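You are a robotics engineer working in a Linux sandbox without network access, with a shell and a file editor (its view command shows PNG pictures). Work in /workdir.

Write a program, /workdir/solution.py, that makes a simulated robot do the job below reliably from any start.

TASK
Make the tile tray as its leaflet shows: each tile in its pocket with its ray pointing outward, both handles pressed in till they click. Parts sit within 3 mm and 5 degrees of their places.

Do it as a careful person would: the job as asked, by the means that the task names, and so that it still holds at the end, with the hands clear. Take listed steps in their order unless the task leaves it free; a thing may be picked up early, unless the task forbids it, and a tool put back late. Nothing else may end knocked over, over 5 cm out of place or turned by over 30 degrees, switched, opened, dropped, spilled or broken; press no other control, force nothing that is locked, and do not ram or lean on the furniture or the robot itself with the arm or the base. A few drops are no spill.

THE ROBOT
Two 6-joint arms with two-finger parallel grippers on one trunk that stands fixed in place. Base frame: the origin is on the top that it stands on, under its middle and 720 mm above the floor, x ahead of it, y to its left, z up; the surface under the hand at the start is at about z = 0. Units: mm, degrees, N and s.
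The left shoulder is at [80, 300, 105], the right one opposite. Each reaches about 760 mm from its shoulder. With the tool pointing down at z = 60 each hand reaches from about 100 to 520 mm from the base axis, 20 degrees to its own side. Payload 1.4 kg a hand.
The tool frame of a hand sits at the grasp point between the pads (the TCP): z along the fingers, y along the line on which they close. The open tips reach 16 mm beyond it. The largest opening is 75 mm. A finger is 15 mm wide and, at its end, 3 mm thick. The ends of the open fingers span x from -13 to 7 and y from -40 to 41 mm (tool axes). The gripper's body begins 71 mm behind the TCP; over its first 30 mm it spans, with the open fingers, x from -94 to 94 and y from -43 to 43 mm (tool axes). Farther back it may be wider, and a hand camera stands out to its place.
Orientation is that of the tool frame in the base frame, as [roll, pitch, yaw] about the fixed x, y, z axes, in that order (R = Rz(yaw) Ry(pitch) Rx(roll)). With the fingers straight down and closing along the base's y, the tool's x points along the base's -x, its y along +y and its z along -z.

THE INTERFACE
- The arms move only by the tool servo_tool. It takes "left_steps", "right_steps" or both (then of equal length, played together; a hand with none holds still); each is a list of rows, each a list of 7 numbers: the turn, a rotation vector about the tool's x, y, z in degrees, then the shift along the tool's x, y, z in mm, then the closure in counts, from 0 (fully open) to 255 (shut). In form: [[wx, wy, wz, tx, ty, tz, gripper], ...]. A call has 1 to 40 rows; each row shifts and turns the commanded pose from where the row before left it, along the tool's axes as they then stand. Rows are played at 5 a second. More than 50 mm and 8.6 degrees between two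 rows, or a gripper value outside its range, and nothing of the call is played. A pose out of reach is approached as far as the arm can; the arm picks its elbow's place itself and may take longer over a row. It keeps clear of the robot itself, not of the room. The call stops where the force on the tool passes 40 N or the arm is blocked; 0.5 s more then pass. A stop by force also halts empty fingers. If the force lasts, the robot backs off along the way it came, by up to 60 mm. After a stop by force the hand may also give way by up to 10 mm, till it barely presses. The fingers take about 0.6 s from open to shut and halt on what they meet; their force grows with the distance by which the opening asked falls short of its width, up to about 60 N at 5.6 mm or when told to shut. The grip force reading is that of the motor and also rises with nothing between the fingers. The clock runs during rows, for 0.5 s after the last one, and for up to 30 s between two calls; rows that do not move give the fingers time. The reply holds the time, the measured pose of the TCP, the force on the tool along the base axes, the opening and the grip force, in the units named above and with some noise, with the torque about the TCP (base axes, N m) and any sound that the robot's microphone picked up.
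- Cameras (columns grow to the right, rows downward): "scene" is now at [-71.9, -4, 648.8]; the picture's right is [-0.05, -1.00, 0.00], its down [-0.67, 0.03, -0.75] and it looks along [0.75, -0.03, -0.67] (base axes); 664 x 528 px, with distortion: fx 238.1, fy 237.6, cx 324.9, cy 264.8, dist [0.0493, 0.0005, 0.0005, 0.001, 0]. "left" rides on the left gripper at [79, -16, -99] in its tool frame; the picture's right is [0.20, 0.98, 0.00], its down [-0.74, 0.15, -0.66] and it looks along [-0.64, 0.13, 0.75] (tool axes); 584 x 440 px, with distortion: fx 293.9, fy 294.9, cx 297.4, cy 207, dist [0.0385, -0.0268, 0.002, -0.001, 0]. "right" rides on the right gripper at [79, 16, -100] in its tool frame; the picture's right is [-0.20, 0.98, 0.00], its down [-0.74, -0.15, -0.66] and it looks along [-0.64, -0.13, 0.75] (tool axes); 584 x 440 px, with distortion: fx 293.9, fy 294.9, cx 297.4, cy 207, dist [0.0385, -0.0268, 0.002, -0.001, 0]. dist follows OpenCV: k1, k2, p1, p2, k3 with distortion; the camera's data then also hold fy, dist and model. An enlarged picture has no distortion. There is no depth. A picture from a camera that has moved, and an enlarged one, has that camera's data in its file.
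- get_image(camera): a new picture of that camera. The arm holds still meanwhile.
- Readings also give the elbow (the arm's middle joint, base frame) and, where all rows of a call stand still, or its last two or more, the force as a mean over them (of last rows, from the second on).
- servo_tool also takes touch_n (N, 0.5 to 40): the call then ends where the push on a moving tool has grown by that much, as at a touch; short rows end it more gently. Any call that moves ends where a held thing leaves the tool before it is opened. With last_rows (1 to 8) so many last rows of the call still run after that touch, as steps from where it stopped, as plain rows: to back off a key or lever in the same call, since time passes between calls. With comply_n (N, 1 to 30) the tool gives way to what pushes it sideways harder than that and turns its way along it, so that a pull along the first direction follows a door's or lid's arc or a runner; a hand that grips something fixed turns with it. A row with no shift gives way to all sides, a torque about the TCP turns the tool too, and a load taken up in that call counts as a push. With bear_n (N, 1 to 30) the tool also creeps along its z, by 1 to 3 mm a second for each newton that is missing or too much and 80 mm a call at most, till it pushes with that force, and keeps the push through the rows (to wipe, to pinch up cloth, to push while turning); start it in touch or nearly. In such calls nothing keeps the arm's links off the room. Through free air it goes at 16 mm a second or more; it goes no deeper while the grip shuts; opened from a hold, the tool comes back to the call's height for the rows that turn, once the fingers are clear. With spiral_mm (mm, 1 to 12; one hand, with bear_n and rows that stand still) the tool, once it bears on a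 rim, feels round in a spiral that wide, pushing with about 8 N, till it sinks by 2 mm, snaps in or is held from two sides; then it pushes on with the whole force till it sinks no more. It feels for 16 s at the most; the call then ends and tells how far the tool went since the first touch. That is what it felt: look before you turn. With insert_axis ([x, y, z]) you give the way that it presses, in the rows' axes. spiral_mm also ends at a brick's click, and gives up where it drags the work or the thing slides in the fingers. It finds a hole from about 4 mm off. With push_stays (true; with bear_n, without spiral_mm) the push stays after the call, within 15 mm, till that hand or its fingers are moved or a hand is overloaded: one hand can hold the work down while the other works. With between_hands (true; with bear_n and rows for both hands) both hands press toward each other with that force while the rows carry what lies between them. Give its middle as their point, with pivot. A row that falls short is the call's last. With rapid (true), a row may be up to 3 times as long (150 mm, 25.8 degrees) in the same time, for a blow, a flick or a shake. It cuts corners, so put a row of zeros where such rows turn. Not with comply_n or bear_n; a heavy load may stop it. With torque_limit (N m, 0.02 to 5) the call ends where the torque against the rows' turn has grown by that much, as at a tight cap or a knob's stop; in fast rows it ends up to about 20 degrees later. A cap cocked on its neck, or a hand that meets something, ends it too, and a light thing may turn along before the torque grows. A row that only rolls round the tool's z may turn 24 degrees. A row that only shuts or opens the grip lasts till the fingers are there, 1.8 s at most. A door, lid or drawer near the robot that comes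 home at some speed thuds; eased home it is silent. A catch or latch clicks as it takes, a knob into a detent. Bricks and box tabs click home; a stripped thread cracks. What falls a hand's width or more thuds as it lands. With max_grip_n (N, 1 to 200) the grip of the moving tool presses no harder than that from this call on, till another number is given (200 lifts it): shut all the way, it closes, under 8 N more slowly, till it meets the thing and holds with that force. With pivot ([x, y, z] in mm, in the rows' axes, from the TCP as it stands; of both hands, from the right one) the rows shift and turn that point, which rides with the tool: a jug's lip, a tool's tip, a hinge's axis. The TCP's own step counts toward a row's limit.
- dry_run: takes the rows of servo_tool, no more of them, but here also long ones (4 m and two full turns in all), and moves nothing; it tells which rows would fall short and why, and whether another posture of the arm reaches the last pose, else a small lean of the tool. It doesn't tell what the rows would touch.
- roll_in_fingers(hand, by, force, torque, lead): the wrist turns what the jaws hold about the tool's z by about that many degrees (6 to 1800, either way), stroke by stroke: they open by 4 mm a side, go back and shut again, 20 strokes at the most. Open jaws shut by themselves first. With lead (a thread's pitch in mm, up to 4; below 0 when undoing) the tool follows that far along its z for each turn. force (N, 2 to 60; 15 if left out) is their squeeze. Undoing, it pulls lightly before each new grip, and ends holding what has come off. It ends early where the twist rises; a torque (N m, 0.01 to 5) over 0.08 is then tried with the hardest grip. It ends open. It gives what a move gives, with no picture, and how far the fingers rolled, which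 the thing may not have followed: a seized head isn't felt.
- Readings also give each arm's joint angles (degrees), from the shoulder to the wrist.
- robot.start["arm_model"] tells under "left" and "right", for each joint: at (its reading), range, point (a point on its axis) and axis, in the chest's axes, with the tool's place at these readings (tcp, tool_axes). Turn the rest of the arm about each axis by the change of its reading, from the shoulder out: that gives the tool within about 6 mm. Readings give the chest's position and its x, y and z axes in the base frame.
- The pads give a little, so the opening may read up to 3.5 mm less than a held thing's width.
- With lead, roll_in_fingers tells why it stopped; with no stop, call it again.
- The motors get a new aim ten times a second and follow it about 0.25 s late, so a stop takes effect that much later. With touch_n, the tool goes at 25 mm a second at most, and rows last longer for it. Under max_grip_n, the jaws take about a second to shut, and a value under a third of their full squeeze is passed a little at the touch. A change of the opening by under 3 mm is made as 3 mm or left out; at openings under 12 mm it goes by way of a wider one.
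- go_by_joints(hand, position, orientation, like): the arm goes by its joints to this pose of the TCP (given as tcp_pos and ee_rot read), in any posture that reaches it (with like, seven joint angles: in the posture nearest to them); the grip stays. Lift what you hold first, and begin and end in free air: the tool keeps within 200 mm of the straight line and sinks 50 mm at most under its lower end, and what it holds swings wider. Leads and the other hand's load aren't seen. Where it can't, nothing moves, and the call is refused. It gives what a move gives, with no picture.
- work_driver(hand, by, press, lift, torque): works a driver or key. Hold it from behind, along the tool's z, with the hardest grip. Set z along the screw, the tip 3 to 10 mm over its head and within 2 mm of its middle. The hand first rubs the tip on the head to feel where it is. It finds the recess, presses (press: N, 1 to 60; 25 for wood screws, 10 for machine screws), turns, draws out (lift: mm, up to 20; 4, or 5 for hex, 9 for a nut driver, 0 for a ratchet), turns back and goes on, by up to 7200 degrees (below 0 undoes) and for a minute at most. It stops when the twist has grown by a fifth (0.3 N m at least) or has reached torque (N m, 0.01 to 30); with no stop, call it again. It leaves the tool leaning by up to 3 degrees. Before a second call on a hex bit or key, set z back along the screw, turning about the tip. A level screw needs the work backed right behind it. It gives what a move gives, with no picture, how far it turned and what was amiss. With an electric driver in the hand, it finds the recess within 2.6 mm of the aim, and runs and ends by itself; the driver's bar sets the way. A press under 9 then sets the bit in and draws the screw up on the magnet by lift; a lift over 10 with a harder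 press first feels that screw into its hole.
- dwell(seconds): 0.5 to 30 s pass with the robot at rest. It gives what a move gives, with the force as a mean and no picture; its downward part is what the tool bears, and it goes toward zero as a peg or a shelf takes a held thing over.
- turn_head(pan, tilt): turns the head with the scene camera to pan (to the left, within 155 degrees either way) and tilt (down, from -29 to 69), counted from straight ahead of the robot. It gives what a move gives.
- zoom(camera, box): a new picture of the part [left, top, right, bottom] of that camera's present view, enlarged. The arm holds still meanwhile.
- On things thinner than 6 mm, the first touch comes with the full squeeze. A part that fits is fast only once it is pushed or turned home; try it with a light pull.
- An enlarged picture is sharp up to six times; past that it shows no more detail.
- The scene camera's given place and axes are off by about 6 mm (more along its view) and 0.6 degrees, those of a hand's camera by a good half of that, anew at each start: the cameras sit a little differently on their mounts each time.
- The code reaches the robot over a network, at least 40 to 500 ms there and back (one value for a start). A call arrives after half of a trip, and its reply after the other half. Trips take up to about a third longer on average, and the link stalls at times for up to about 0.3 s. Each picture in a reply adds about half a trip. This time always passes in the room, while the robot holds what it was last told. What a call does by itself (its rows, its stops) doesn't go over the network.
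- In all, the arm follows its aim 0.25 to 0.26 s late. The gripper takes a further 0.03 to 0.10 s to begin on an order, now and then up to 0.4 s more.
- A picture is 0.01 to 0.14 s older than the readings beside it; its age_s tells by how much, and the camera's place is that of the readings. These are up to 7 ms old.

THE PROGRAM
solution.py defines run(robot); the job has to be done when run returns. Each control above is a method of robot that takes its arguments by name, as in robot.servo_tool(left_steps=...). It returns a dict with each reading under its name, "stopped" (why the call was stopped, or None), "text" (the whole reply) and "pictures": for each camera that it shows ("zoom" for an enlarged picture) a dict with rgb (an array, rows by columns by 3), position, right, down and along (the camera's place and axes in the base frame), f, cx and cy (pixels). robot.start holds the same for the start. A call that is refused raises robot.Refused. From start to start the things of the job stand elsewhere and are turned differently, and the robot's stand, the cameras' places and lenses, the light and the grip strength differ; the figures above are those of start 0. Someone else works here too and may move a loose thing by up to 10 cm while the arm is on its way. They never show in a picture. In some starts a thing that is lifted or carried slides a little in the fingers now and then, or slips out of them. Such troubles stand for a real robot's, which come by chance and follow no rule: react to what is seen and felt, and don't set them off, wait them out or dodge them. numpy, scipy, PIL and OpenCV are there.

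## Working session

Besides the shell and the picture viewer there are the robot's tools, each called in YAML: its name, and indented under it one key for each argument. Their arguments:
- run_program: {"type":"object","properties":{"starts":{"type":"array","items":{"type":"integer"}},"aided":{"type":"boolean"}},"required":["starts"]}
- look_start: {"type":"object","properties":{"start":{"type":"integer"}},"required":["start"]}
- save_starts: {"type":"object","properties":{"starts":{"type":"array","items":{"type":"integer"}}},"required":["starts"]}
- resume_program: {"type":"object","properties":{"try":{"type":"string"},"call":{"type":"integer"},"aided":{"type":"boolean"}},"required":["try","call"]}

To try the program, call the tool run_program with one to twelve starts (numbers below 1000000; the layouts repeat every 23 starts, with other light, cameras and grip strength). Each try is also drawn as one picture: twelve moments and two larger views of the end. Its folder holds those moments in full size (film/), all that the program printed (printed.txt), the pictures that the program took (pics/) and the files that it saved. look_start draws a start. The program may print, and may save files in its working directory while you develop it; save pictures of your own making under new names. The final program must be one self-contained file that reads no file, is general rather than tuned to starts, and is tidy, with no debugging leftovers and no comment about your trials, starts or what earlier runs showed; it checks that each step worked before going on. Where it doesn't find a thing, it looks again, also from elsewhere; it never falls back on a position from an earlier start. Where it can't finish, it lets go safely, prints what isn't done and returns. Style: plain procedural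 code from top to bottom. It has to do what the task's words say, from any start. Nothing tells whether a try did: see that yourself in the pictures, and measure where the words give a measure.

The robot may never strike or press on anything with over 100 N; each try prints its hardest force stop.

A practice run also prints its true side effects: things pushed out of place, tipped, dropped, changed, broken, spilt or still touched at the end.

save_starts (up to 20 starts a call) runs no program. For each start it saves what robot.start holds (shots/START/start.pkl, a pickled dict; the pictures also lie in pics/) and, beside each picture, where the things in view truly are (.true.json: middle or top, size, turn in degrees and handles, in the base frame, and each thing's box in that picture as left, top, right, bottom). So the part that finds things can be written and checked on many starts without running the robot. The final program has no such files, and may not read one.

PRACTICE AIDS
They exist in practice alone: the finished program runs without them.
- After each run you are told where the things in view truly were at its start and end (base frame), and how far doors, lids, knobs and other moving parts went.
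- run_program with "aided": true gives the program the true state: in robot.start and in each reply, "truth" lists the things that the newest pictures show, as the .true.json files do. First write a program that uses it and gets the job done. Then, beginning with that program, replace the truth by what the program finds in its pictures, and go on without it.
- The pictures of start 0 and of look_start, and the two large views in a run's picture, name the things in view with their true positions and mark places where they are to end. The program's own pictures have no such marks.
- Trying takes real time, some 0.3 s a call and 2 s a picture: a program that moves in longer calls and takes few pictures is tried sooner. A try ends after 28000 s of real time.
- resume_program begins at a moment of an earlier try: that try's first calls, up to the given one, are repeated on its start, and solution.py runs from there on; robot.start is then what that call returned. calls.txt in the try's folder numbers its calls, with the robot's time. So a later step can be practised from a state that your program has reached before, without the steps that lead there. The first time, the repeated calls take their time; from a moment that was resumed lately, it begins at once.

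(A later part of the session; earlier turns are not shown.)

```bash
cd /workdir; ls dev runs shots; wc -l dev/*.py
```

```text
dev:
data.py
e1.py
e2.py
e3.py
kin0.py
lib0.py
lib1.py
mont.py
p1_geo.py
p2_see.py
p3_parts.py
t_fing.py
t_geo.py
t_hid.py
t_tile.py
t_tile0.py
t_tray.py
tc.py
tops.pkl
trayfits.pkl
vis0.py

runs:
002_start0
003_start0
004_start0
005_start0
005_start4
005_start6
005_start7
006_start0
006_start1
006_start2
006_start4
006_start7
006_start8

shots:
0
1
10
11
2
3
4
5
6
7
8
9
    8 dev/data.py
   35 dev/e1.py
   28 dev/e2.py
   30 dev/e3.py
   39 dev/kin0.py
   15 dev/lib0.py
   75 dev/lib1.py
   18 dev/mont.py
   38 dev/p1_geo.py
  131 dev/p2_see.py
  177 dev/p3_parts.py
   51 dev/t_fing.py
   21 dev/t_geo.py
   15 dev/t_hid.py
   16 dev/t_tile.py
   30 dev/t_tile0.py
   44 dev/t_tray.py
   11 dev/tc.py
   30 dev/vis0.py
  812 total
```

```bash
cd /workdir/dev; cat p1_geo.py p2_see.py p3_parts.py
```

```text
import cv2
import numpy as np
from numpy.linalg import inv, norm
from scipy.optimize import least_squares
from scipy.spatial.transform import Rotation


def shift(x=0.0, y=0.0, z=0.0):
    T = np.eye(4)
    T[:3, 3] = x, y, z
    return T


def turn(x=0.0, y=0.0, z=0.0):
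    """The rotation with this rotation vector, in degrees."""
    T = np.eye(4)
    T[:3, :3] = cv2.Rodrigues(np.radians([x, y, z], dtype=float))[0]
    return T


def rotvec(T):
    return Rotation.from_matrix(T[:3, :3]).as_rotvec(degrees=True)


def nudge(T, d):
    """T shifted by d[:3] and turned about its own origin by d[3:], along the base axes."""
    N = turn(*d[3:]) @ T
    N[:3, 3] = T[:3, 3] + d[:3]
    return N


def gap_to(A, B):
    """The nudge that takes A to B."""
    return np.r_[B[:3, 3] - A[:3, 3], rotvec(B @ inv(A))]


def apply(T, points):
    return np.asarray(points, float) @ T[:3, :3].T + T[:3, 3]


def make_view(pic):
    pose = shift(*pic['position'])
    u, _, v = np.linalg.svd(np.array([pic['right'], pic['down'], pic['along']]).T)
    pose[:3, :3] = u @ v
    return dict(rgb=np.asarray(pic['rgb'], np.float32), pose=pose, dist=pic.get('dist', [0] * 5),
                f=np.array([pic['f'], pic.get('fy', pic['f'])]), c=np.array([pic['cx'], pic['cy']]))


def project(view, points):
    P = apply(inv(view['pose']), points)
    depth = np.maximum(P[..., 2], 1.0)
    x, y = np.clip(P[..., 0] / depth, -2, 2), np.clip(P[..., 1] / depth, -2, 2)
    k1, k2, p1, p2 = view['dist'][:4]
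    r = np.minimum(x * x + y * y, 2.0)
    s = 1 + k1 * r + k2 * r * r
    uv = np.stack([x * s + 2 * p1 * x * y + p2 * (r + 2 * x * x), y * s + p1 * (r + 2 * y * y) + 2 * p2 * x * y], -1)
    return uv * view['f'] + view['c']


def sample(image, uv):
    uv = np.ascontiguousarray(uv, np.float32)
    return cv2.remap(image, uv, None, cv2.INTER_LINEAR, borderMode=cv2.BORDER_REPLICATE)


def in_frame(view, uv, border=2):
    h, w = view['rgb'].shape[:2]
    return (uv[..., 0] > border) & (uv[..., 0] < w - 1 - border) & (uv[..., 1] > border) & (uv[..., 1] < h - 1 - border)


def strip(start, end, count, channel=0):
    """Outline samples along a prism between two cross-sections. Seen from the camera, the outside is to the right of the way from start to end."""
    start, end = (np.resize(np.array(s, float), (16, 3)) for s in (start, end))
    return [(start + (end - start) * s, end - start, channel) for s in (np.arange(count) + 0.5) / count]


def outline(strips):
    return tuple(np.array(part) for part in zip(*strips))


def blocked(view, points, boxes):
    """Which points lie behind one of the boxes (pose, half size)."""
    hidden = np.zeros(len(points), bool)
    for pose, half in boxes:
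        eye = apply(inv(pose), view['pose'][:3, 3])
        ray = apply(inv(pose), points) - eye + 1e-9
        a, b = (-np.array(half) - eye) / ray, (np.array(half) - eye) / ray
        near, far = np.minimum(a, b).max(1), np.maximum(a, b).min(1)
        hidden |= (near < far) & (near < 1) & (far > 0)
    return hidden


def silhouette(view, model, pose, boxes):
    """The visible outline points of a model: in its own frame, in the picture, their outward normals and channels."""
    sections, ways, channel = model
    uv = project(view, apply(pose, sections))
    along = project(view, apply(pose, sections.mean(1) + 0.01 * ways.mean(1))) - project(view, apply(pose, sections.mean(1)))
    pick = np.arange(len(uv)), (uv[..., 1] * along[:, :1] - uv[..., 0] * along[:, 1:]).argmax(1)
    points, uv = sections[pick], uv[pick]
    along = project(view, apply(pose, points + 0.01 * ways[pick])) - uv
    normal = along[:, ::-1] * [-1, 1] / (norm(along, axis=1, keepdims=True) + 1e-9)
    seen = in_frame(view, uv, 4) & ~blocked(view, apply(pose, points), boxes)
    if 'hidden' in view:
        seen &= sample(view['hidden'], uv[None])[0] == 0
    return points[seen], uv[seen], normal[seen], channel[seen]


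def find_edges(images, uv, normal, channel, reach):
    """For each outline point: how far along its normal the nearest strong edge lies (pixels), and its strength."""
    steps = np.arange(-int(reach) - 2, int(reach) + 3)
    slope = np.zeros((len(uv), len(steps) - 2))
    for k in np.unique(channel):
        mine = channel == k
        profile = sample(images[k], uv[mine, None] + steps[:, None] * normal[mine, None])
        drop = profile[:, :-2] - profile[:, 2:]
        slope[mine] = norm(drop, axis=2) if drop.ndim == 3 else drop
    peak = (slope[:, 1:-1] >= slope[:, :-2]) & (slope[:, 1:-1] > slope[:, 2:])
    best = (peak * np.maximum(slope[:, 1:-1], 0) / (1 + (steps[2:-2] / reach) ** 2)).argmax(1)
    a, b, c = (slope[np.arange(len(uv)), best + i] for i in range(3))
    found = peak[np.arange(len(uv)), best] & (b > 0)
    return steps[best + 2] + found * 0.5 * (c - a) / np.maximum(2 * b - a - c, 1e-6), b * found


def fit(views, model, pose, reaches, spread=(10, 10, 10, 5, 5, 5), boxes=lambda pose: ()):
    """Move a model's outline onto the edges of the views, given as (view, feature images).

    Returns the pose, the share of outline points that lie on an edge, and the pose's standard deviations."""
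    guess, prior = pose, np.diag(1 / np.array(spread, float) ** 2)
    for reach in reaches:
        rows, misses, weights, widths = [], [], [], []
        for view, images in views:
            points, uv, normal, channel = silhouette(view, model, pose, boxes(pose))
            if len(points) < 4:
                continue
            scale = view['f'][0] / norm(apply(pose, points) - view['pose'][:3, 3], axis=1).mean()
            width = max(reach * scale, 1.5)
            miss, strength = find_edges(images, uv, normal, channel, width)
            rows.append(np.array([((project(view, apply(nudge(pose, d), points)) - uv) * normal).sum(1)
                                  for d in np.eye(6) * 0.01]).T * 100)
            misses.append(miss)
            weights.append(np.clip(strength, 0, 1) ** 2)
            widths.append(np.full(len(miss), width))
        if not rows:
            return guess, 0.0, np.array(spread, float)
        J, miss, weight, width = (np.concatenate(v) for v in (rows, misses, weights, widths))
        step = np.zeros(6)
        for tight in (1.0, 0.5, 0.3, 0.3):
            w = weight / (1 + ((miss - J @ step) / (tight * width)) ** 2) ** 2 / (0.5 * width) ** 2
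            H = J.T @ (J * w[:, None]) + prior
            step = np.linalg.solve(H, J.T @ (w * miss) + prior @ gap_to(pose, guess))
        pose = nudge(pose, step)
    share = np.mean((np.abs(miss - J @ step) < 0.6 * width) & (weight > 0.2))
    return pose, share, np.sqrt(np.diag(inv(H)))


def slide(view, images, model, pose, reach, boxes=()):
    """The pose shifted across the view, by up to reach mm, to where its outline meets the most edges."""
    points, uv, normal, channel = silhouette(view, model, pose, boxes)
    if len(points) < 4:
        return pose
    depth = apply(inv(view['pose']), apply(pose, points))[:, 2].mean()
    pixel = view['f'][0] / depth
    grid = np.stack(np.meshgrid(*[np.arange(-reach, reach + 1, 1.5)] * 2), -1).reshape(-1, 2)
    score = np.zeros(len(grid))
    for k in np.unique(channel):
        soft = cv2.GaussianBlur(images[k], (0, 0), max(0.8 * pixel, 0.7))
        at, way = uv[channel == k] + grid[:, None] * pixel, normal[channel == k] * max(1.2 * pixel, 1)
        drop = sample(soft, at - way) - sample(soft, at + way)
        score += np.clip(norm(drop, axis=2) if drop.ndim == 3 else drop, -1.5, 1.5).sum(1)
    return shift(*(view['pose'][:3, :2] @ grid[score.argmax()])) @ pose


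POCKETS = {'yellow': (0, 0), 'blue': (1, 0), 'orange': (-1, 0), 'green': (0, 1), 'pink': (0, -1),
           'teal': (1, 1), 'purple': (1, -1), 'white': (-1, 1), 'red': (-1, -1)}
BODY_COLOURS = {'yellow': (0.99, 0.44, 0.06), 'blue': (0.16, 0.40, 0.72), 'orange': (0.99, 0.47, 0.08),
                'green': (0.23, 0.59, 0.25), 'pink': (0.99, 0.56, 0.63), 'teal': (0.06, 0.49, 0.46),
                'purple': (0.42, 0.22, 0.52), 'white': (1.00, 0.96, 0.89), 'red': (0.83, 0.16, 0.13)}
PITCH = 53.0
TRAY_TOP = 24.0
TILE_PROUD = 5.4
RINGS = (3.5, 7.8, 11.0, 15.7, 19.2)
RAYS = {1: [(-23, 24), (-14.0, 24), (-20.5, 12.7), (20.2, 0), (-20.5, -12.7), (-14.0, -24), (-23, -24)],
        2: [(-24, -10.0), (16.4, 16.4), (-10.0, -24), (-24, -24)]}


def kind_of(name):
    """0 for the middle tile, 1 for an edge tile, 2 for a corner tile."""
    return int(np.abs(POCKETS[name]).sum())


def ray_turn(name):
    """From a tile's own frame (its top face, lying as in the finished tray) to the frame of its pattern."""
    x, y = POCKETS[name]
    return turn(z=np.degrees(np.arctan2(y, x)) - 45 * (kind_of(name) == 2))


def circle(x, y, z, radius, count, channel, outward=True):
    strips = []
    for angle in np.arange(count) * 360 / count:
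        Q = shift(x, y, z) @ turn(z=angle)
        ends = apply(Q, [(radius, -0.1, 0)]), apply(Q, [(radius, 0.1, 0)])
        strips += strip(*(ends if outward else ends[::-1]), 1, channel)
    return strips


def rail(quarter, section, start, end, count):
    """Outline along y of a cross-section given in x and z, turned by so many quarter turns."""
    return strip(*(apply(turn(z=90 * quarter), [(x, y, z) for x, z in section]) for y in (start, end)), count)


def tray_outline():
    strips = []
    for k in range(4):
        far, wide = (114, 91) if k % 2 else (91, 114)
        strips += rail(k, [(far, 0), (far, -14)], 34 - wide, wide - 34, 24)
        for mid in (-PITCH, 0, PITCH):
            strips += rail(k, [(77.9, 0), (77.9, -4.6)], mid + 22, mid - 22, 7)
            strips += rail(k, [(28.2, -4.6), (28.2, -2), (26.5, -0.3)], mid - 22, mid + 22, 7)
            strips += rail(k, [(24.8, -4.6), (24.8, -2), (26.5, -0.3)], mid + 22, mid - 22, 7)
        strips += circle(36 * (-1) ** k, 98 * (-1) ** (k // 2), 0, 3.4, 12, 0)
    return outline(strips)


def tile_outline(kind):
    edge = [(23.3 + 0.7 * np.cos(a), z + 0.7 * np.sin(a) * s) for z, s in ((-0.7, 1), (-9.3, -1)) for a in (0, 0.5, 1, 1.57)]
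    strips = [s for k in range(4) for s in rail(k, edge, -21, 21, 18)]
    if kind == 0:
        for i, radius in enumerate(RINGS[1:]):
            strips += circle(0, 0, 0, radius, 14, 1, i % 2 == 0)
    else:
        for a, b in zip(RAYS[kind], RAYS[kind][1:]):
            a, b = np.r_[a, 0], np.r_[b, 0]
            if max(abs(a + b)) < 46.5:
                strips += strip([b + 0.1 * (a - b)], [a + 0.1 * (b - a)], int(norm(b - a) / 2.2), 1)
    return outline(strips)


def tile_pattern(kind):
    """A tile's face at 1 mm a pixel, x along the columns: +1 where it is yellow, -1 where it must not be."""
    x, y = np.meshgrid(np.arange(-32.0, 33), np.arange(-32.0, 33))
    edge = np.maximum(abs(x), abs(y))
    if kind == 0:
        yellow = np.searchsorted(RINGS, np.hypot(x, y)) % 2
    else:
        yellow = cv2.fillPoly(np.zeros(x.shape, np.uint8), [np.int32((np.array(RAYS[kind]) + 32) * 16)], 1, shift=4)
    return np.where(edge <= 23, 2.0 * yellow - 1, -0.5 * (edge > 25) * (edge < 29)).astype(np.float32)


def finger_outline(gap):
    strips = []
    for side in (1, -1):
        for a, b, count in (((7, 5.8, -2), (7, 2.85, 14.5), 14), ((6.9, 2.1, 15.7), (6.9, 0.5, 15.7), 3),
                            ((5.5, 0, 16), (-2.6, 0, 16), 8), ((-5.4, 0, 14.5), (-16.5, 0, 2), 14)):
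            strips += strip(*[[(x, side * (gap / 2 + y), z)] for x, y, z in (a, b)[::side]], count)
    return outline(strips)


TRAY = tray_outline()
TILES = [tile_outline(kind) for kind in range(3)]
PATTERNS = [tile_pattern(kind) for kind in range(3)]


def features(view, name):
    """Pictures derived from a view, scaled so that a clear edge is a step of about one."""
    if name not in view:
        rgb = cv2.GaussianBlur(view['rgb'], (0, 0), 0.8)
        level = cv2.GaussianBlur(rgb.max(2), (0, 0), 6) + 10
        top = rgb.max(2) + 4
        view[name] = {
            'dark': lambda: -rgb[..., :2].mean(2) / level * 7,
            'colour': lambda: rgb / level[..., None] * 9,
            'hue': lambda: (rgb + 8) / (rgb + 8).sum(2, keepdims=True) * 30,
            'yellow': lambda: (rgb[..., :2].min(2) - rgb[..., 2]) / level * 8,
            'is yellow': lambda: np.clip(((rgb[..., :2].min(2) - rgb[..., 2]) / top - 0.42) / 0.18, 0, 1),
            'vivid': lambda: (1 - rgb[..., 2] / top) * 12,
        }[name]()
    return view[name]


def plan_view(view, image, low, high, z, step):
    """An image as seen from above on the level z; x runs along the columns. Also tells what the view shows of it."""
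    x, y = np.meshgrid(np.arange(low[0], high[0], step), np.arange(low[1], high[1], step))
    uv = project(view, np.dstack([x, y, np.full(x.shape, z)]))
    shown = in_frame(view, uv)
    if 'hidden' in view:
        shown &= sample(view['hidden'], uv) == 0
    return sample(image, uv), shown


def tile_guesses(view, kind, near, radius):
    """Poses, best first and with their scores, at which a tile's pattern matches the yellow near a point."""
    step, size = 1.5, 57
    low = np.array(near[:2]) - radius - step * (size // 2)
    yellow, shown = plan_view(view, features(view, 'is yellow'), low, 2 * np.array(near[:2]) - low + 1, near[2], step)
    yellow = cv2.GaussianBlur(np.where(shown, yellow, 0.25).astype(np.float32), (0, 0), 0.8)
    sight = near - view['pose'][:3, 3]
    flatten = np.c_[np.eye(2), -sight[:2] / sight[2]]
    leans = [np.eye(4)] + [turn(15 * np.cos(a), 15 * np.sin(a)) for a in np.arange(6) * np.pi / 3]
    guesses = []
    for lean in leans:
        for yaw in range(0, 360 if kind else 90, 10):
            R = lean @ turn(z=yaw)
            A = flatten @ R[:3, :2] / step
            T = cv2.warpAffine(PATTERNS[kind], np.c_[A, size // 2 - A @ [32, 32]], (size, size))
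            T = np.where(T > 0, T / T[T > 0].sum(), -T / T[T < 0].sum())
            _, score, _, at = cv2.minMaxLoc(cv2.matchTemplate(yellow, T, cv2.TM_CCORR))
            guesses.append((score, shift(*(low + step * (np.array(at) + size // 2)), near[2]) @ R))
    return sorted(guesses, key=lambda g: -g[0])


def fit_tile(view, kind, pose, reaches, spread, boxes=()):
    """Fit a tile's pattern pose: by colour alone while far off, then by the sharp edges."""
    rough, fine = [r for r in reaches if r >= 2], [r for r in reaches if r < 2]
    if rough:
        pose = fit([(view, [features(view, 'hue'), features(view, 'yellow')])], TILES[kind], pose, rough, spread, lambda _: boxes)[0]
    return fit([(view, [features(view, 'colour'), features(view, 'yellow')])], TILES[kind], pose, fine, spread, lambda _: boxes)[:2]


def tile_face(view, kind, pose):
    """How well the face at this pattern pose matches the pattern, and the name that its colour gives it."""
    inner = cv2.blur(PATTERNS[kind], (3, 3))
    colours, yellows = [], []
    for sign in (1, -1):
        y, x = np.nonzero(sign * inner > 0.95)
        uv = project(view, apply(pose, np.c_[x - 32, y - 32, 0 * x]))[None]
        seen = in_frame(view, uv)[0] & (sample(view['hidden'], uv)[0] == 0 if 'hidden' in view else True)
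        if seen.mean() < 0.4:
            return 0.0, None
        colours.append(np.median(sample(view['rgb'], uv)[0][seen], 0))
        yellows.append(sample(features(view, 'is yellow'), uv)[0][seen].mean())
    body = colours[1] / (colours[0][0] + 1)
    off, name = min((norm(body - BODY_COLOURS[name]), name) for name in POCKETS if kind_of(name) == kind)
    return yellows[0] - yellows[1], name if off < 0.3 else None


def find_tile(view, kind, near, radius, spread=(10, 10, 10, 10, 10, 10)):
    """The best tile of a kind near a point: its name, its pose and the quality of the match, or None."""
    found = []
    for score, guess in tile_guesses(view, kind, np.array(near, float), radius)[:4]:
        if score > 0.35:
            pose, share = fit_tile(view, kind, guess, (4, 3, 2, 1.5, 1, 0.7, 0.5), spread)
            match, name = tile_face(view, kind, pose)
            if name and match > 0.5 and share > 0.55 and pose[2, 2] > 0.75:
                found.append((share + match, name, pose @ inv(ray_turn(name))))
    if found:
        quality, name, pose = max(found, key=lambda f: f[0])
        return name, pose, quality
```

```bash
cd /workdir/dev; cat lib1.py e3.py data.py tc.py mont.py
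```

```text
import numpy as np, cv2, pickle, time
from scipy.spatial.transform import Rotation as Ro
np.set_printoptions(precision=2,suppress=True,linewidth=200)
SIDE={'left':1,'right':-1}
LOW=np.array([-145,-88,2,-88,-88,-118.]);HIGH=np.array([145,118,175,88,88,118.])
def shift(x=0,y=0,z=0):
    T=np.eye(4);T[:3,3]=x,y,z;return T
def turn(x=0,y=0,z=0):
    T=np.eye(4);T[:3,:3]=cv2.Rodrigues(np.radians([x,y,z],dtype=float))[0];return T
inv=np.linalg.inv
def rotvec(T): return Ro.from_matrix(T[:3,:3]).as_rotvec(degrees=True)
def frames(h,q):
    T=shift(60,300*SIDE[h],105.1)@turn(z=q[0]);F=[T]
    for S in (shift(20)@turn(y=q[1]),shift(z=264)@turn(y=q[2]-90),shift(245,0,60)@turn(y=q[3]-90),shift(z=-74)@turn(x=q[4]),turn(z=q[5]),shift(-44,0,-166.3)@turn(y=180)):
        T=T@S;F.append(T)
    return F
def fk(h,q): return frames(h,q)[-1]
def ik(h,T):
    w=T[:3,3]+T[:3,:3]@[-44,0,-166.3]-[60,300*SIDE[h],105.1]
    az=np.degrees(np.arctan2(w[1],w[0]))
    R=(turn(z=-az)@T@turn(y=180))[:3,:3]
    pitch=np.arctan2(R[0,2],R[2,2]);lean=-np.degrees(np.arcsin(np.clip(R[1,2],-1,1)));roll=np.degrees(np.arctan2(R[1,0],R[1,1]))
    r,z=np.hypot(w[0],w[1])-20+74*np.sin(pitch),w[2]+74*np.cos(pitch)
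    a,b,d=264,np.hypot(245,60),np.hypot(r,z)
    if not abs(a-b)<d<a+b: return None
    sh=np.degrees(np.arctan2(r,z)-np.arccos((a*a+d*d-b*b)/(2*a*d)))
    el=np.degrees(np.pi-np.arccos((a*a+b*b-d*d)/(2*a*b))+np.arctan2(60,245))
    return np.array([az,sh,el,np.degrees(pitch)-sh-el+180,lean,roll])
def margin(h,T):
    q=ik(h,T)
    if q is None: return -99
    return min((q-LOW).min(),(HIGH-q).min(),q[2]-25)
def rd(r,h):
    T=shift(*r[h+'_tcp_pos']);T[:3,:3]=Ro.from_euler('xyz',r[h+'_ee_rot'],degrees=True).as_matrix();return T
def down(x,y,z,yaw=0,tilt=0): return shift(x,y,z)@turn(z=yaw)@turn(y=180-tilt)
def diff(A,B): return np.r_[B[:3,3]-A[:3,3],rotvec(B@inv(A))]
class St: pass
S=St()
def init(robot):
    S.robot=robot;S.r=robot.start;S.C={h:rd(S.r,h) for h in SIDE};S.g={h:0 for h in SIDE};S.log=[]
def play(h,path,**k):
    rows=[]
    for B in path:
        D=inv(S.C[h])@B;rows.append([*map(float,rotvec(D)),*map(float,D[:3,3]),S.g[h]]);S.C[h]=B
    for i in range(0,len(rows),40):
        S.r=S.robot.servo_tool(**{h+'_steps':rows[i:i+40]},**k)
        if S.r['stopped']:
            print('STOP',S.r['stopped']);S.C[h]=rd(S.r,h);break
    return S.r
def line(A,B,step=25,deg=6):
    w=rotvec(inv(A)@B);d=B[:3,3]-A[:3,3]
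    n=int(max(1,np.ceil(np.linalg.norm(d)/step),np.ceil(np.linalg.norm(w)/deg)))
    return [shift(*(d*s))@A@turn(*(w*s)) for s in np.arange(1,n+1)/n]
def arc(h,A,B,step=40,deg=8):
    a,b=ik(h,A),ik(h,B)
    for n in range(1,200):
        P=[A]
        for s in np.arange(1,n+1)/n:
            T=fk(h,a+(b-a)*s);T[2,3]=max(T[2,3],A[2,3]+(B[2,3]-A[2,3])*s);P.append(T)
        if all(np.linalg.norm((inv(u)@v)[:3,3])<step and np.linalg.norm(rotvec(inv(u)@v))<deg for u,v in zip(P,P[1:])): return P[1:]
def go(h,B): return play(h,arc(h,S.C[h],B))
def polar(h,r,az,z=130): return down(60+r*np.cos(np.radians(az)),300*SIDE[h]+r*np.sin(np.radians(az)),z,az)
def park(h):
    az=ik(h,S.C[h])[0];to={'left':115,'right':-85}[h]
    play(h,arc(h,S.C[h],polar(h,210,az))+arc(h,polar(h,210,az),polar(h,210,to)))
    if h=='left': go(h,polar(h,340,to))
def unpark(h):
    az=ik(h,S.C[h])[0]
    play(h,arc(h,S.C[h],polar(h,210,az))+arc(h,polar(h,210,az),polar(h,210,0)))
def snap(cam,tag,box=None):
    r=S.robot.zoom(camera=cam,box=box) if box else S.robot.get_image(camera=cam)
    p=dict(r['pictures']['zoom' if box else cam]);p['png']=cv2.imencode('.png',p['rgb'])[1];rgb=p.pop('rgb')
    S.log.append(dict(tag=tag,cam=cam,pic=p,read={k:v for k,v in S.r.items() if k not in('pictures','text','truth','arm_model')},truth=r.get('truth'),cmd=dict(S.C),box=box))
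    return dict(p,rgb=rgb)
def dump(): pickle.dump(S.log,open('log.pkl','wb'))
def run(robot):
    init(robot);rng=np.random.default_rng(1)
    park('left');park('right')
    things={t['name']+str(t['centre'] if 'handle' in t['name'] else ''):t for t in robot.start['truth']}
    for pan,tilt in ((42,47),(12,54),(-28,52)):
        S.r=robot.turn_head(pan=pan,tilt=tilt)
        c=snap('scene','scene%d'%pan);w=c['f']*.36
        snap('scene','zoom%d'%pan,[int(c['cx']-w),int(c['cy']-w*.8),int(c['cx']+w),int(c['cy']+w*.8)])
        n=0
        for t in S.log[-2]['truth']: things[t['name']+str(t['centre'] if 'handle' in t['name'] else '')]=t
    def view(h,p,yaw,z,tag,zoom=False):
        az=np.degrees(np.arctan2(p[1]-300*SIDE[h],p[0]-60))
        for tilt in (0,10,20,30,40):
            T=shift(p[0],p[1],z)@turn(z=az)@turn(y=-tilt)@turn(z=yaw)@turn(y=180)
            if margin(h,T)>3:
                go(h,T);snap(h,tag)
                if zoom: snap(h,tag+' zoom',[170,40,430,235])
                return
    unpark('left');unpark('right')
    tray=things['tray frame']['centre']
    for i in range(14):
        view('left',np.array(tray[:2])+rng.uniform(-70,70,2),rng.uniform(-115,115),rng.uniform(55,100),'tray')
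    for k,t in things.items():
        if k.endswith(' tile') or 'handle' in k:
            h='left' if t['centre'][1]>-10 else 'right'
            if h=='right' and S.C['left'][1,3]<150: go('left',down(300,300,110))
            if h=='left' and S.C['right'][1,3]>-150: go('right',down(300,-300,110))
            view(h,t['centre'],rng.uniform(-20,20),100,k)
            view(h,t['centre'],rng.uniform(-100,100),85 if 'handle' in k else 60,k,True)
    dump()
import pickle,numpy as np,cv2,glob
from mont import mont
def log(run):
    L=pickle.load(open(f'/workdir/runs/{run}/log.pkl','rb'))
    for e in L:
        if 'pic' in e: e['pic']['rgb']=cv2.imdecode(e['pic']['png'],1)
    return L
RUNS=['006_start%d'%s for s in (0,1,2,4,7,8)]
import time,pickle,sys
for f in ('p1_geo','p2_see','p3_parts'): exec(open(f'/workdir/dev/{f}.py').read())
from data import *
np.set_printoptions(precision=2,suppress=True,linewidth=200)
def draw(v,model,pose,boxes=(),im=None,col=(0,255,0)):
    if im is None: im=np.clip(v['rgb'],0,255).astype(np.uint8)[:,:,::-1].copy()
    p,uv,n,ch=silhouette(v,model,pose,boxes)
    for a in uv: cv2.circle(im,tuple((a*16).astype(int)),10,col,-1,cv2.LINE_AA,4)
    return im
def yaw_of(T): return np.degrees(np.arctan2(T[1,0],T[0,0]))
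def wrap(a,p=360): return (a+p/2)%p-p/2
#!/usr/bin/env python3
import sys,cv2,numpy as np,os
def mont(ims,cols,out='/workdir/pics/m.png',labels=None,scale=1):
    h=max(i.shape[0] for i in ims);w=max(i.shape[1] for i in ims)
    rows=(len(ims)+cols-1)//cols
    M=np.zeros((rows*h,cols*w,3),np.uint8)
    for k,i in enumerate(ims):
        y,x=k//cols*h,k%cols*w
        M[y:y+i.shape[0],x:x+i.shape[1]]=i
    if scale!=1:M=cv2.resize(M,None,fx=scale,fy=scale,interpolation=cv2.INTER_AREA)
    if labels:
        for k,l in enumerate(labels):
            y,x=int(k//cols*h*scale),int(k%cols*w*scale)
            cv2.putText(M,str(l),(x+3,y+14),0,.45,(0,0,0),3);cv2.putText(M,str(l),(x+3,y+14),0,.45,(0,255,255),1)
    cv2.imwrite(out,M)
if __name__=='__main__':
    cols=int(sys.argv[1]);scale=float(sys.argv[2]);fs=sys.argv[3:]
    mont([cv2.imread(f) for f in fs],cols,labels=[os.path.basename(f)[:-4] for f in fs],scale=scale)
```

```bash
cd /workdir/dev; cat t_tile.py t_fing.py t_hid.py t_tray.py; ls ../shots/0 ../shots/0/pics ../start0 ../start0/pics; cat ../shots/0/pics/*scene*.true.json | head -80
```

```text
from tc import *
bad=[];lab=[];Q=[];t0=time.time();n=0
for r in RUNS:
    for e in log(r):
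        if ' tile' in e['tag']:
            name=e['tag'].split()[0];t=[t for t in e['truth'] if t['name']==name+' tile']
            if not t: continue
            t=t[0];v=make_view(e['pic']);n+=1
            f=find_tile(v,kind_of(name),[*t['centre'][:2],20],30)
            dy=wrap(yaw_of(f[1])-t['yaw']-90,90 if name=='yellow' else 360) if f else 99
            if f:Q.append(f[2])
            if not f or f[0]!=name or abs(dy)>6 or f[2]<1.6:
                print(r,e['tag'],t['tilt'],f and (f[0],round(dy,1),round(f[2],2)));lab.append(r+e['tag'])
                bad.append(draw(v,TILES[kind_of(name)],f[1]@ray_turn(f[0])) if f else v['rgb'].astype(np.uint8)[:,:,::-1])
print(n,(time.time()-t0)/n,np.percentile(Q,[0,5,25,50,75]))
if bad: mont(bad[:12],4,labels=lab[:12],scale=.7)
from t_tray import *
import lib1 as K
def finger_model(gap,xt=-5.5,th=2.2,out=.17,slant=1.05,splay=0.,zt=16,corner=1.,out2=.2):
    s=[]
    for side in (1,-1):
        def P(x,y,z): return (x,side*(gap/2+y),z)
        def add(a,b,n):
            s.extend(strip(b,a,n) if side==1 else strip(a,b,n))
        sec=lambda z:[P(7,th+out*(16-z),z)]
        add(sec(14.5),sec(-2),14)
        add([P(7-corner,0,zt),P(7-corner,th,zt)],[P(7-corner,0,zt),P(7-corner,th,zt)],0)
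        add([P(xt+1.5,0,zt)],[P(5.5,0,zt)],8)
        add([P(xt-slant*14,splay*14,2)],[P(xt-slant*1.5,splay*1.5,14.5)],14)
        add([P(7-corner,.5,zt-.3)],[P(7-corner,th-.5,zt-.3)],3)
    return outline(s)
V=[]
for r in RUNS+['005_start6']:
    L=log(r)
    for h in ('left','right'):
        vs=[]
        for e in L:
            if e['cam']==h and e['box']:
                v=make_view(e['pic']);v['pose']=inv(K.rd(e['read'],h))@v['pose'];vs.append(v)
        pose=np.mean([v['pose'] for v in vs],0);v=dict(vs[0],pose=pose,rgb=np.median([v['rgb'] for v in vs],0).astype(np.float32));V.append((r,h,v,vs))
def dark2(v):
    g=cv2.GaussianBlur(v['rgb'].max(2),(0,0),1);return -g/(cv2.GaussianBlur(g,(0,0),8)+10)*10
if __name__=='__main__':
    names='xt th out slant splay corner'.split();p=np.array([-5.5,2.2,.17,1.05,0,1.]);mk=lambda p:finger_model(74.9,**dict(zip(names,p)))
    Ts=[np.eye(4)]*len(V);SP=(4,4,4,.05,.05,.05)
    for it in range(6):
        M=mk(p);H=np.diag(1/np.array([2,1,.2,.3,.1,1])**2);g=np.zeros(len(p));sh=[]
        for i,(r,h,v,vs) in enumerate(V):
            im=[dark2(v)]
            if it==0:
                d=-v['pose'][:3,3]/norm(v['pose'][:3,3])
                Ts[i]=max((fit([(v,im)],M,slide(v,im,M,shift(*(d*k)),9),(2,1.5,1,1),SP) for k in (-8,-4,0,4,8)),key=lambda f:f[1])[0]
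            T,share,sd=fit([(v,im)],M,Ts[i],(1.5,1,.6,.6) if it<2 else (1,.6,.5),SP);Ts[i]=T;sh.append(share)
            pts,uv,n,ch=silhouette(v,M,T,())
            if len(uv)!=len(M[0]):continue
            miss,st=find_edges(im,uv,n,ch,5);w=np.clip(st,0,1)**2/(1+(miss/1.5)**2)**2
            Jp=np.array([((project(v,apply(T,mk(p+d*.01)[0][:,0]))-uv)*n).sum(1)/.01 for d in np.eye(len(p))]).T
            Jx=np.array([((project(v,apply(nudge(T,d*.01),pts))-uv)*n).sum(1)/.01 for d in np.eye(6)[:3]]).T
            sw=np.sqrt(w)[:,None];A=Jx*sw;P=lambda B:B-A@np.linalg.lstsq(A,B,rcond=None)[0]
            B=P(Jp*sw);H+=B.T@B;g+=B.T@P(miss[:,None]*sw)[:,0]
        p+=np.linalg.solve(H,g);print(dict(zip(names,np.round(p,3).tolist())),np.mean(sh))
    for (r,h,v,vs),T,s in zip(V,Ts,sh):print(r,h,T[:3,3],'%.2f'%s)
    print(np.mean([T[:3,3] for T in Ts],0))
    ims=[]
    for i in (0,1):
        im=draw(V[i][2],M,Ts[i]);ims.append(cv2.resize((255*(im[200:]/255.)**.6).astype(np.uint8),None,fx=2,fy=2))
    mont(ims,1,scale=.8)
from t_tray import *
import lib1 as K
O=pickle.load(open('trayfits.pkl','rb'))
def fk2(q,x):
    F=K.frames('left',q+x[:6])
    return F[3]@shift(*x[15:18])@inv(F[3])@F[-1]@nudge(np.eye(4),x[6:12])
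for pr in (np.r_[[2]*6,[3]*3,[.4]*3,[.3]*3,[.001]*3],np.r_[[2]*6,[3]*3,[.4]*3,[.3]*3,[10]*3]):
  for r in RUNS:
    oo=[o for o in O if o['run']==r and o['share']>.6]
    qs=[K.ik('left',K.rd(o['read'],'left')) for o in oo]
    X=np.mean([inv(K.rd(o['read'],'left'))@o['view']['pose'] for o in oo],0)
    meas=[o['T0']@inv(o['T'])@o['view']['pose']@inv(X) for o in oo]
    def res(x): return np.array([gap_to(shift(*x[12:15])@fk2(q,x),m) for q,m in zip(qs,meas)])
    s=least_squares(lambda x:np.r_[(res(x)/[.5,.5,.5,.15,.15,.15]).ravel(),x/pr],np.zeros(18))
    print(r[4:],len(oo),s.x[:12],s.x[15:],'rms',res(s.x).std(0))
exec(open('p1_geo.py').read());exec(open('p2_see.py').read())
from data import *
np.set_printoptions(precision=2,suppress=True,linewidth=200)
def tray_model(floor=-4.6,ridge=-.3,eave=-2,hole=3.4,div=1.7,pitch=26.5,inner=77.9,hx=36.05,hy=98.1):
    s=[]
    for k in range(4):
        Q=turn(z=90*k);far,wide=(91,114) if k%2==0 else (114,91)
        def run(sec,y0,y1,n,ch=0): return strip(apply(Q,[(x,y0,z) for x,z in sec]),apply(Q,[(x,y1,z) for x,z in sec]),n,ch)
        s+=run([(far,0),(far,-14)],-wide+34,wide-34,24)
        for c in (-53,0,53):
            s+=run([(inner,0),(inner,floor)],c+22,c-22,7)
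            s+=run([(pitch+div,floor),(pitch+div,eave),(pitch,ridge)],c-22,c+22,7)
            s+=run([(pitch-div,floor),(pitch-div,eave),(pitch,ridge)],c+22,c-22,7)
    for x in(-hx,hx):
        for y in(-hy,hy):
            for a in range(0,360,36):
                Q=shift(x,y)@turn(z=a);s+=strip(apply(Q,[(hole,-1,0)]),apply(Q,[(hole,1,0)]),1)
    return outline(s)
def darkness(v):
    g=cv2.GaussianBlur(v['rgb'][...,:2].mean(2),(0,0),.7)
    return -g/(cv2.GaussianBlur(g,(0,0),6)+10)*6
def fingers(v):
    rgb=cv2.GaussianBlur(v['rgb'],(0,0),1.5);m=((rgb.max(2)-rgb.min(2))<.22*rgb.max(2)+2)&(rgb.max(2)<100)
    m=cv2.morphologyEx(m.astype(np.uint8),cv2.MORPH_OPEN,np.ones((5,5)))
    n,l=cv2.connectedComponents(m);m=np.isin(l,np.unique(l[-1][l[-1]>0]))
    return cv2.dilate(m.astype(np.uint8),np.ones((11,11)))
def draw(v,model,pose,boxes=()):
    im=np.clip(v['rgb'],0,255).astype(np.uint8)[:,:,::-1].copy()
    p,uv,n,ch=silhouette(v,model,pose,boxes)
    for a in uv: cv2.circle(im,tuple((a*16).astype(int)),10,(0,255,0),-1,cv2.LINE_AA,4)
    return im
if __name__=='__main__':
    M=tray_model();out=[];ims=[]
    for r in RUNS:
        L=log(r);tr=[t for e in L for t in e['truth'] if t['name']=='tray frame'][0]['centre'];T0=shift(tr[0],tr[1],24)
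        for e in L:
            if e['tag']!='tray':continue
            v=make_view(e['pic']);v['hidden']=fingers(v);im=[darkness(v)]
            T=slide(v,im,M,T0,20)
            T,share,sd=fit([(v,im)],M,T,(8,6,4,3,2,1.5,1,1))
            out.append(dict(run=r,T=T,T0=T0,view=v,read=e['read'],share=share))
            if r in RUNS[:2]: print(r,gap_to(T0,T),'%.2f'%share,sd[:3],e['read']['left_joint angles'])
            ims.append(draw(v,M,T))
    pickle.dump(out,open('trayfits.pkl','wb'));mont(ims[::11],4,scale=.8);print(np.sort([o['share'] for o in out])[:8])
../shots/0:
pics
start.pkl

../shots/0/pics:
000_left.json
000_left.png
000_left.true.json
000_right.json
000_right.png
000_right.true.json
000_scene.json
000_scene.png
000_scene.true.json

../start0:
pics

../start0/pics:
000_left.json
000_left.png
000_right.json
000_right.png
000_scene.json
000_scene.png
{"time_s": 0.0, "things": [{"name": "teal tile", "centre": [320.0, 428.0, 15.0], "size": [48.0, 48.0, 10.0], "yaw": -151.0, "tilt": 0, "foot_top_z": [10.0, 20.0], "box": [167, 334, 181, 353]}, {"name": "blue tile", "centre": [395.0, 450.0, 15.0], "size": [48.0, 48.0, 10.0], "yaw": 15.0, "tilt": 0, "foot_top_z": [10.0, 20.0], "box": [167, 314, 183, 331]}, {"name": "purple tile", "centre": [323.0, -307.0, 15.0], "size": [48.0, 48.0, 10.0], "yaw": -133.0, "tilt": 0, "foot_top_z": [10.0, 20.0], "box": [409, 323, 433, 344]}, {"name": "green tile", "centre": [295.0, -401.0, 15.0], "size": [48.0, 48.0, 10.0], "yaw": 147.0, "tilt": 0, "foot_top_z": [10.0, 20.0], "box": [446, 330, 468, 352]}, {"name": "yellow tile", "centre": [502.0, 333.0, 15.0], "size": [48.0, 48.0, 10.0], "yaw": -9.0, "tilt": 0, "foot_top_z": [10.0, 20.0], "box": [212, 289, 228, 301]}, {"name": "pink tile", "centre": [258.0, -225.0, 15.0], "size": [48.0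, 48.0, 10.0], "yaw": 65.0, "tilt": 0, "foot_top_z": [10.0, 20.0], "box": [389, 343, 411, 366]}, {"name": "white tile", "centre": [499.0, 455.0, 15.0], "size": [48.0, 48.0, 10.0], "yaw": -101.0, "tilt": 0, "foot_top_z": [10.0, 20.0], "box": [175, 290, 193, 304]}, {"name": "orange tile", "centre": [464.0, -260.0, 15.0], "size": [48.0, 48.0, 10.0], "yaw": 5.0, "tilt": 0, "foot_top_z": [10.0, 20.0], "box": [384, 291, 402, 304]}, {"name": "red tile", "centre": [403.0, 365.0, 15.0], "size": [48.0, 48.0, 10.0], "yaw": -117.0, "tilt": 0, "foot_top_z": [10.0, 20.0], "box": [191, 310, 215, 329]}, {"name": "tray handle", "centre": [450.0, 109.0, 23.0], "size": [12.0, 96.0, 42.0], "yaw": 178.0, "tilt": 111, "foot_top_z": [10.0, 36.0], "box": [271, 296, 300, 309]}, {"name": "tray handle", "centre": [395.0, -163.0, 21.0], "size": [12.0, 96.0, 42.0], "yaw": 96.0, "tilt": 180, "foot_top_z": [0.0, 42.0], "box": [363, 300, 375, 330]}, {"name": "tile work board", "centre": [355.0, 245.0, 11.0], "size": [450.0, 310.0, 21.0], "yaw": -90.0, "tilt": 0, "foot_top_z": [0.0, 21.0], "box": [166, 291, 313, 390]}, {"name": "tile parts board", "centre": [375.0, -340.0, 5.0], "size": [300.0, 300.0, 10.0], "yaw": -90.0, "tilt": 0, "foot_top_z": [0.0, 10.0], "box": [370, 284, 474, 371]}, {"name": "tray frame", "centre": [310.0, 147.0, 17.0], "size": [228.0, 182.0, 14.0], "yaw": -90.0, "tilt": 0, "foot_top_z": [10.0, 24.0], "box": [218, 313, 308, 377]}, {"name": "tile tray leaflet", "centre": [644.0, -14.0, 133.0], "size": [420.0, 193.0, 265.0], "yaw": -91.0, "tilt": 0, "foot_top_z": [0.0, 265.0], "box": [258, 200, 380, 286]}]}
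```

look_start:
  start: 1

```text
time: 0.0
left_tcp_pos: [392.0, 295.7, 122.4]
left_ee_rot: [-179.7, -1.5, 180.0]
left_wrist_force: [1.1, -0.5, -0.7]
left_torque: [0.03, 0.02, 0.02]
left_finger_gap: 75.0
left_grasp_force: 0.2
left_joint angles: [0.5, 24.7, 0.0, 75.2, 81.5, 89.7, 0.5]
left_elbow: [190.0, 298.8, 345.0]
right_tcp_pos: [396.9, -295.6, 124.5]
right_ee_rot: [179.6, -0.9, 179.8]
right_wrist_force: [-0.8, 0.9, 0.0]
right_torque: [-0.01, 0.02, -0.03]
right_finger_gap: 75.0
right_grasp_force: 0.0
right_joint angles: [0.5, 25.5, 0.0, 73.6, 81.9, 89.6, 0.7]
right_elbow: [194.3, -299.0, 342.9]
chest position: [-0.1, -0.0, 105.1]
chest axes: [[1.0, 0.0, 0.0], [0.0, 1.0, 0.0], [0.0, 0.0, 1.0]]
head pan, tilt: [3.7, 46.1]
pictures: runs/007_start1/pics/000_scene.png, runs/007_start1/pics/000_right.png, runs/007_start1/pics/000_left.png
```

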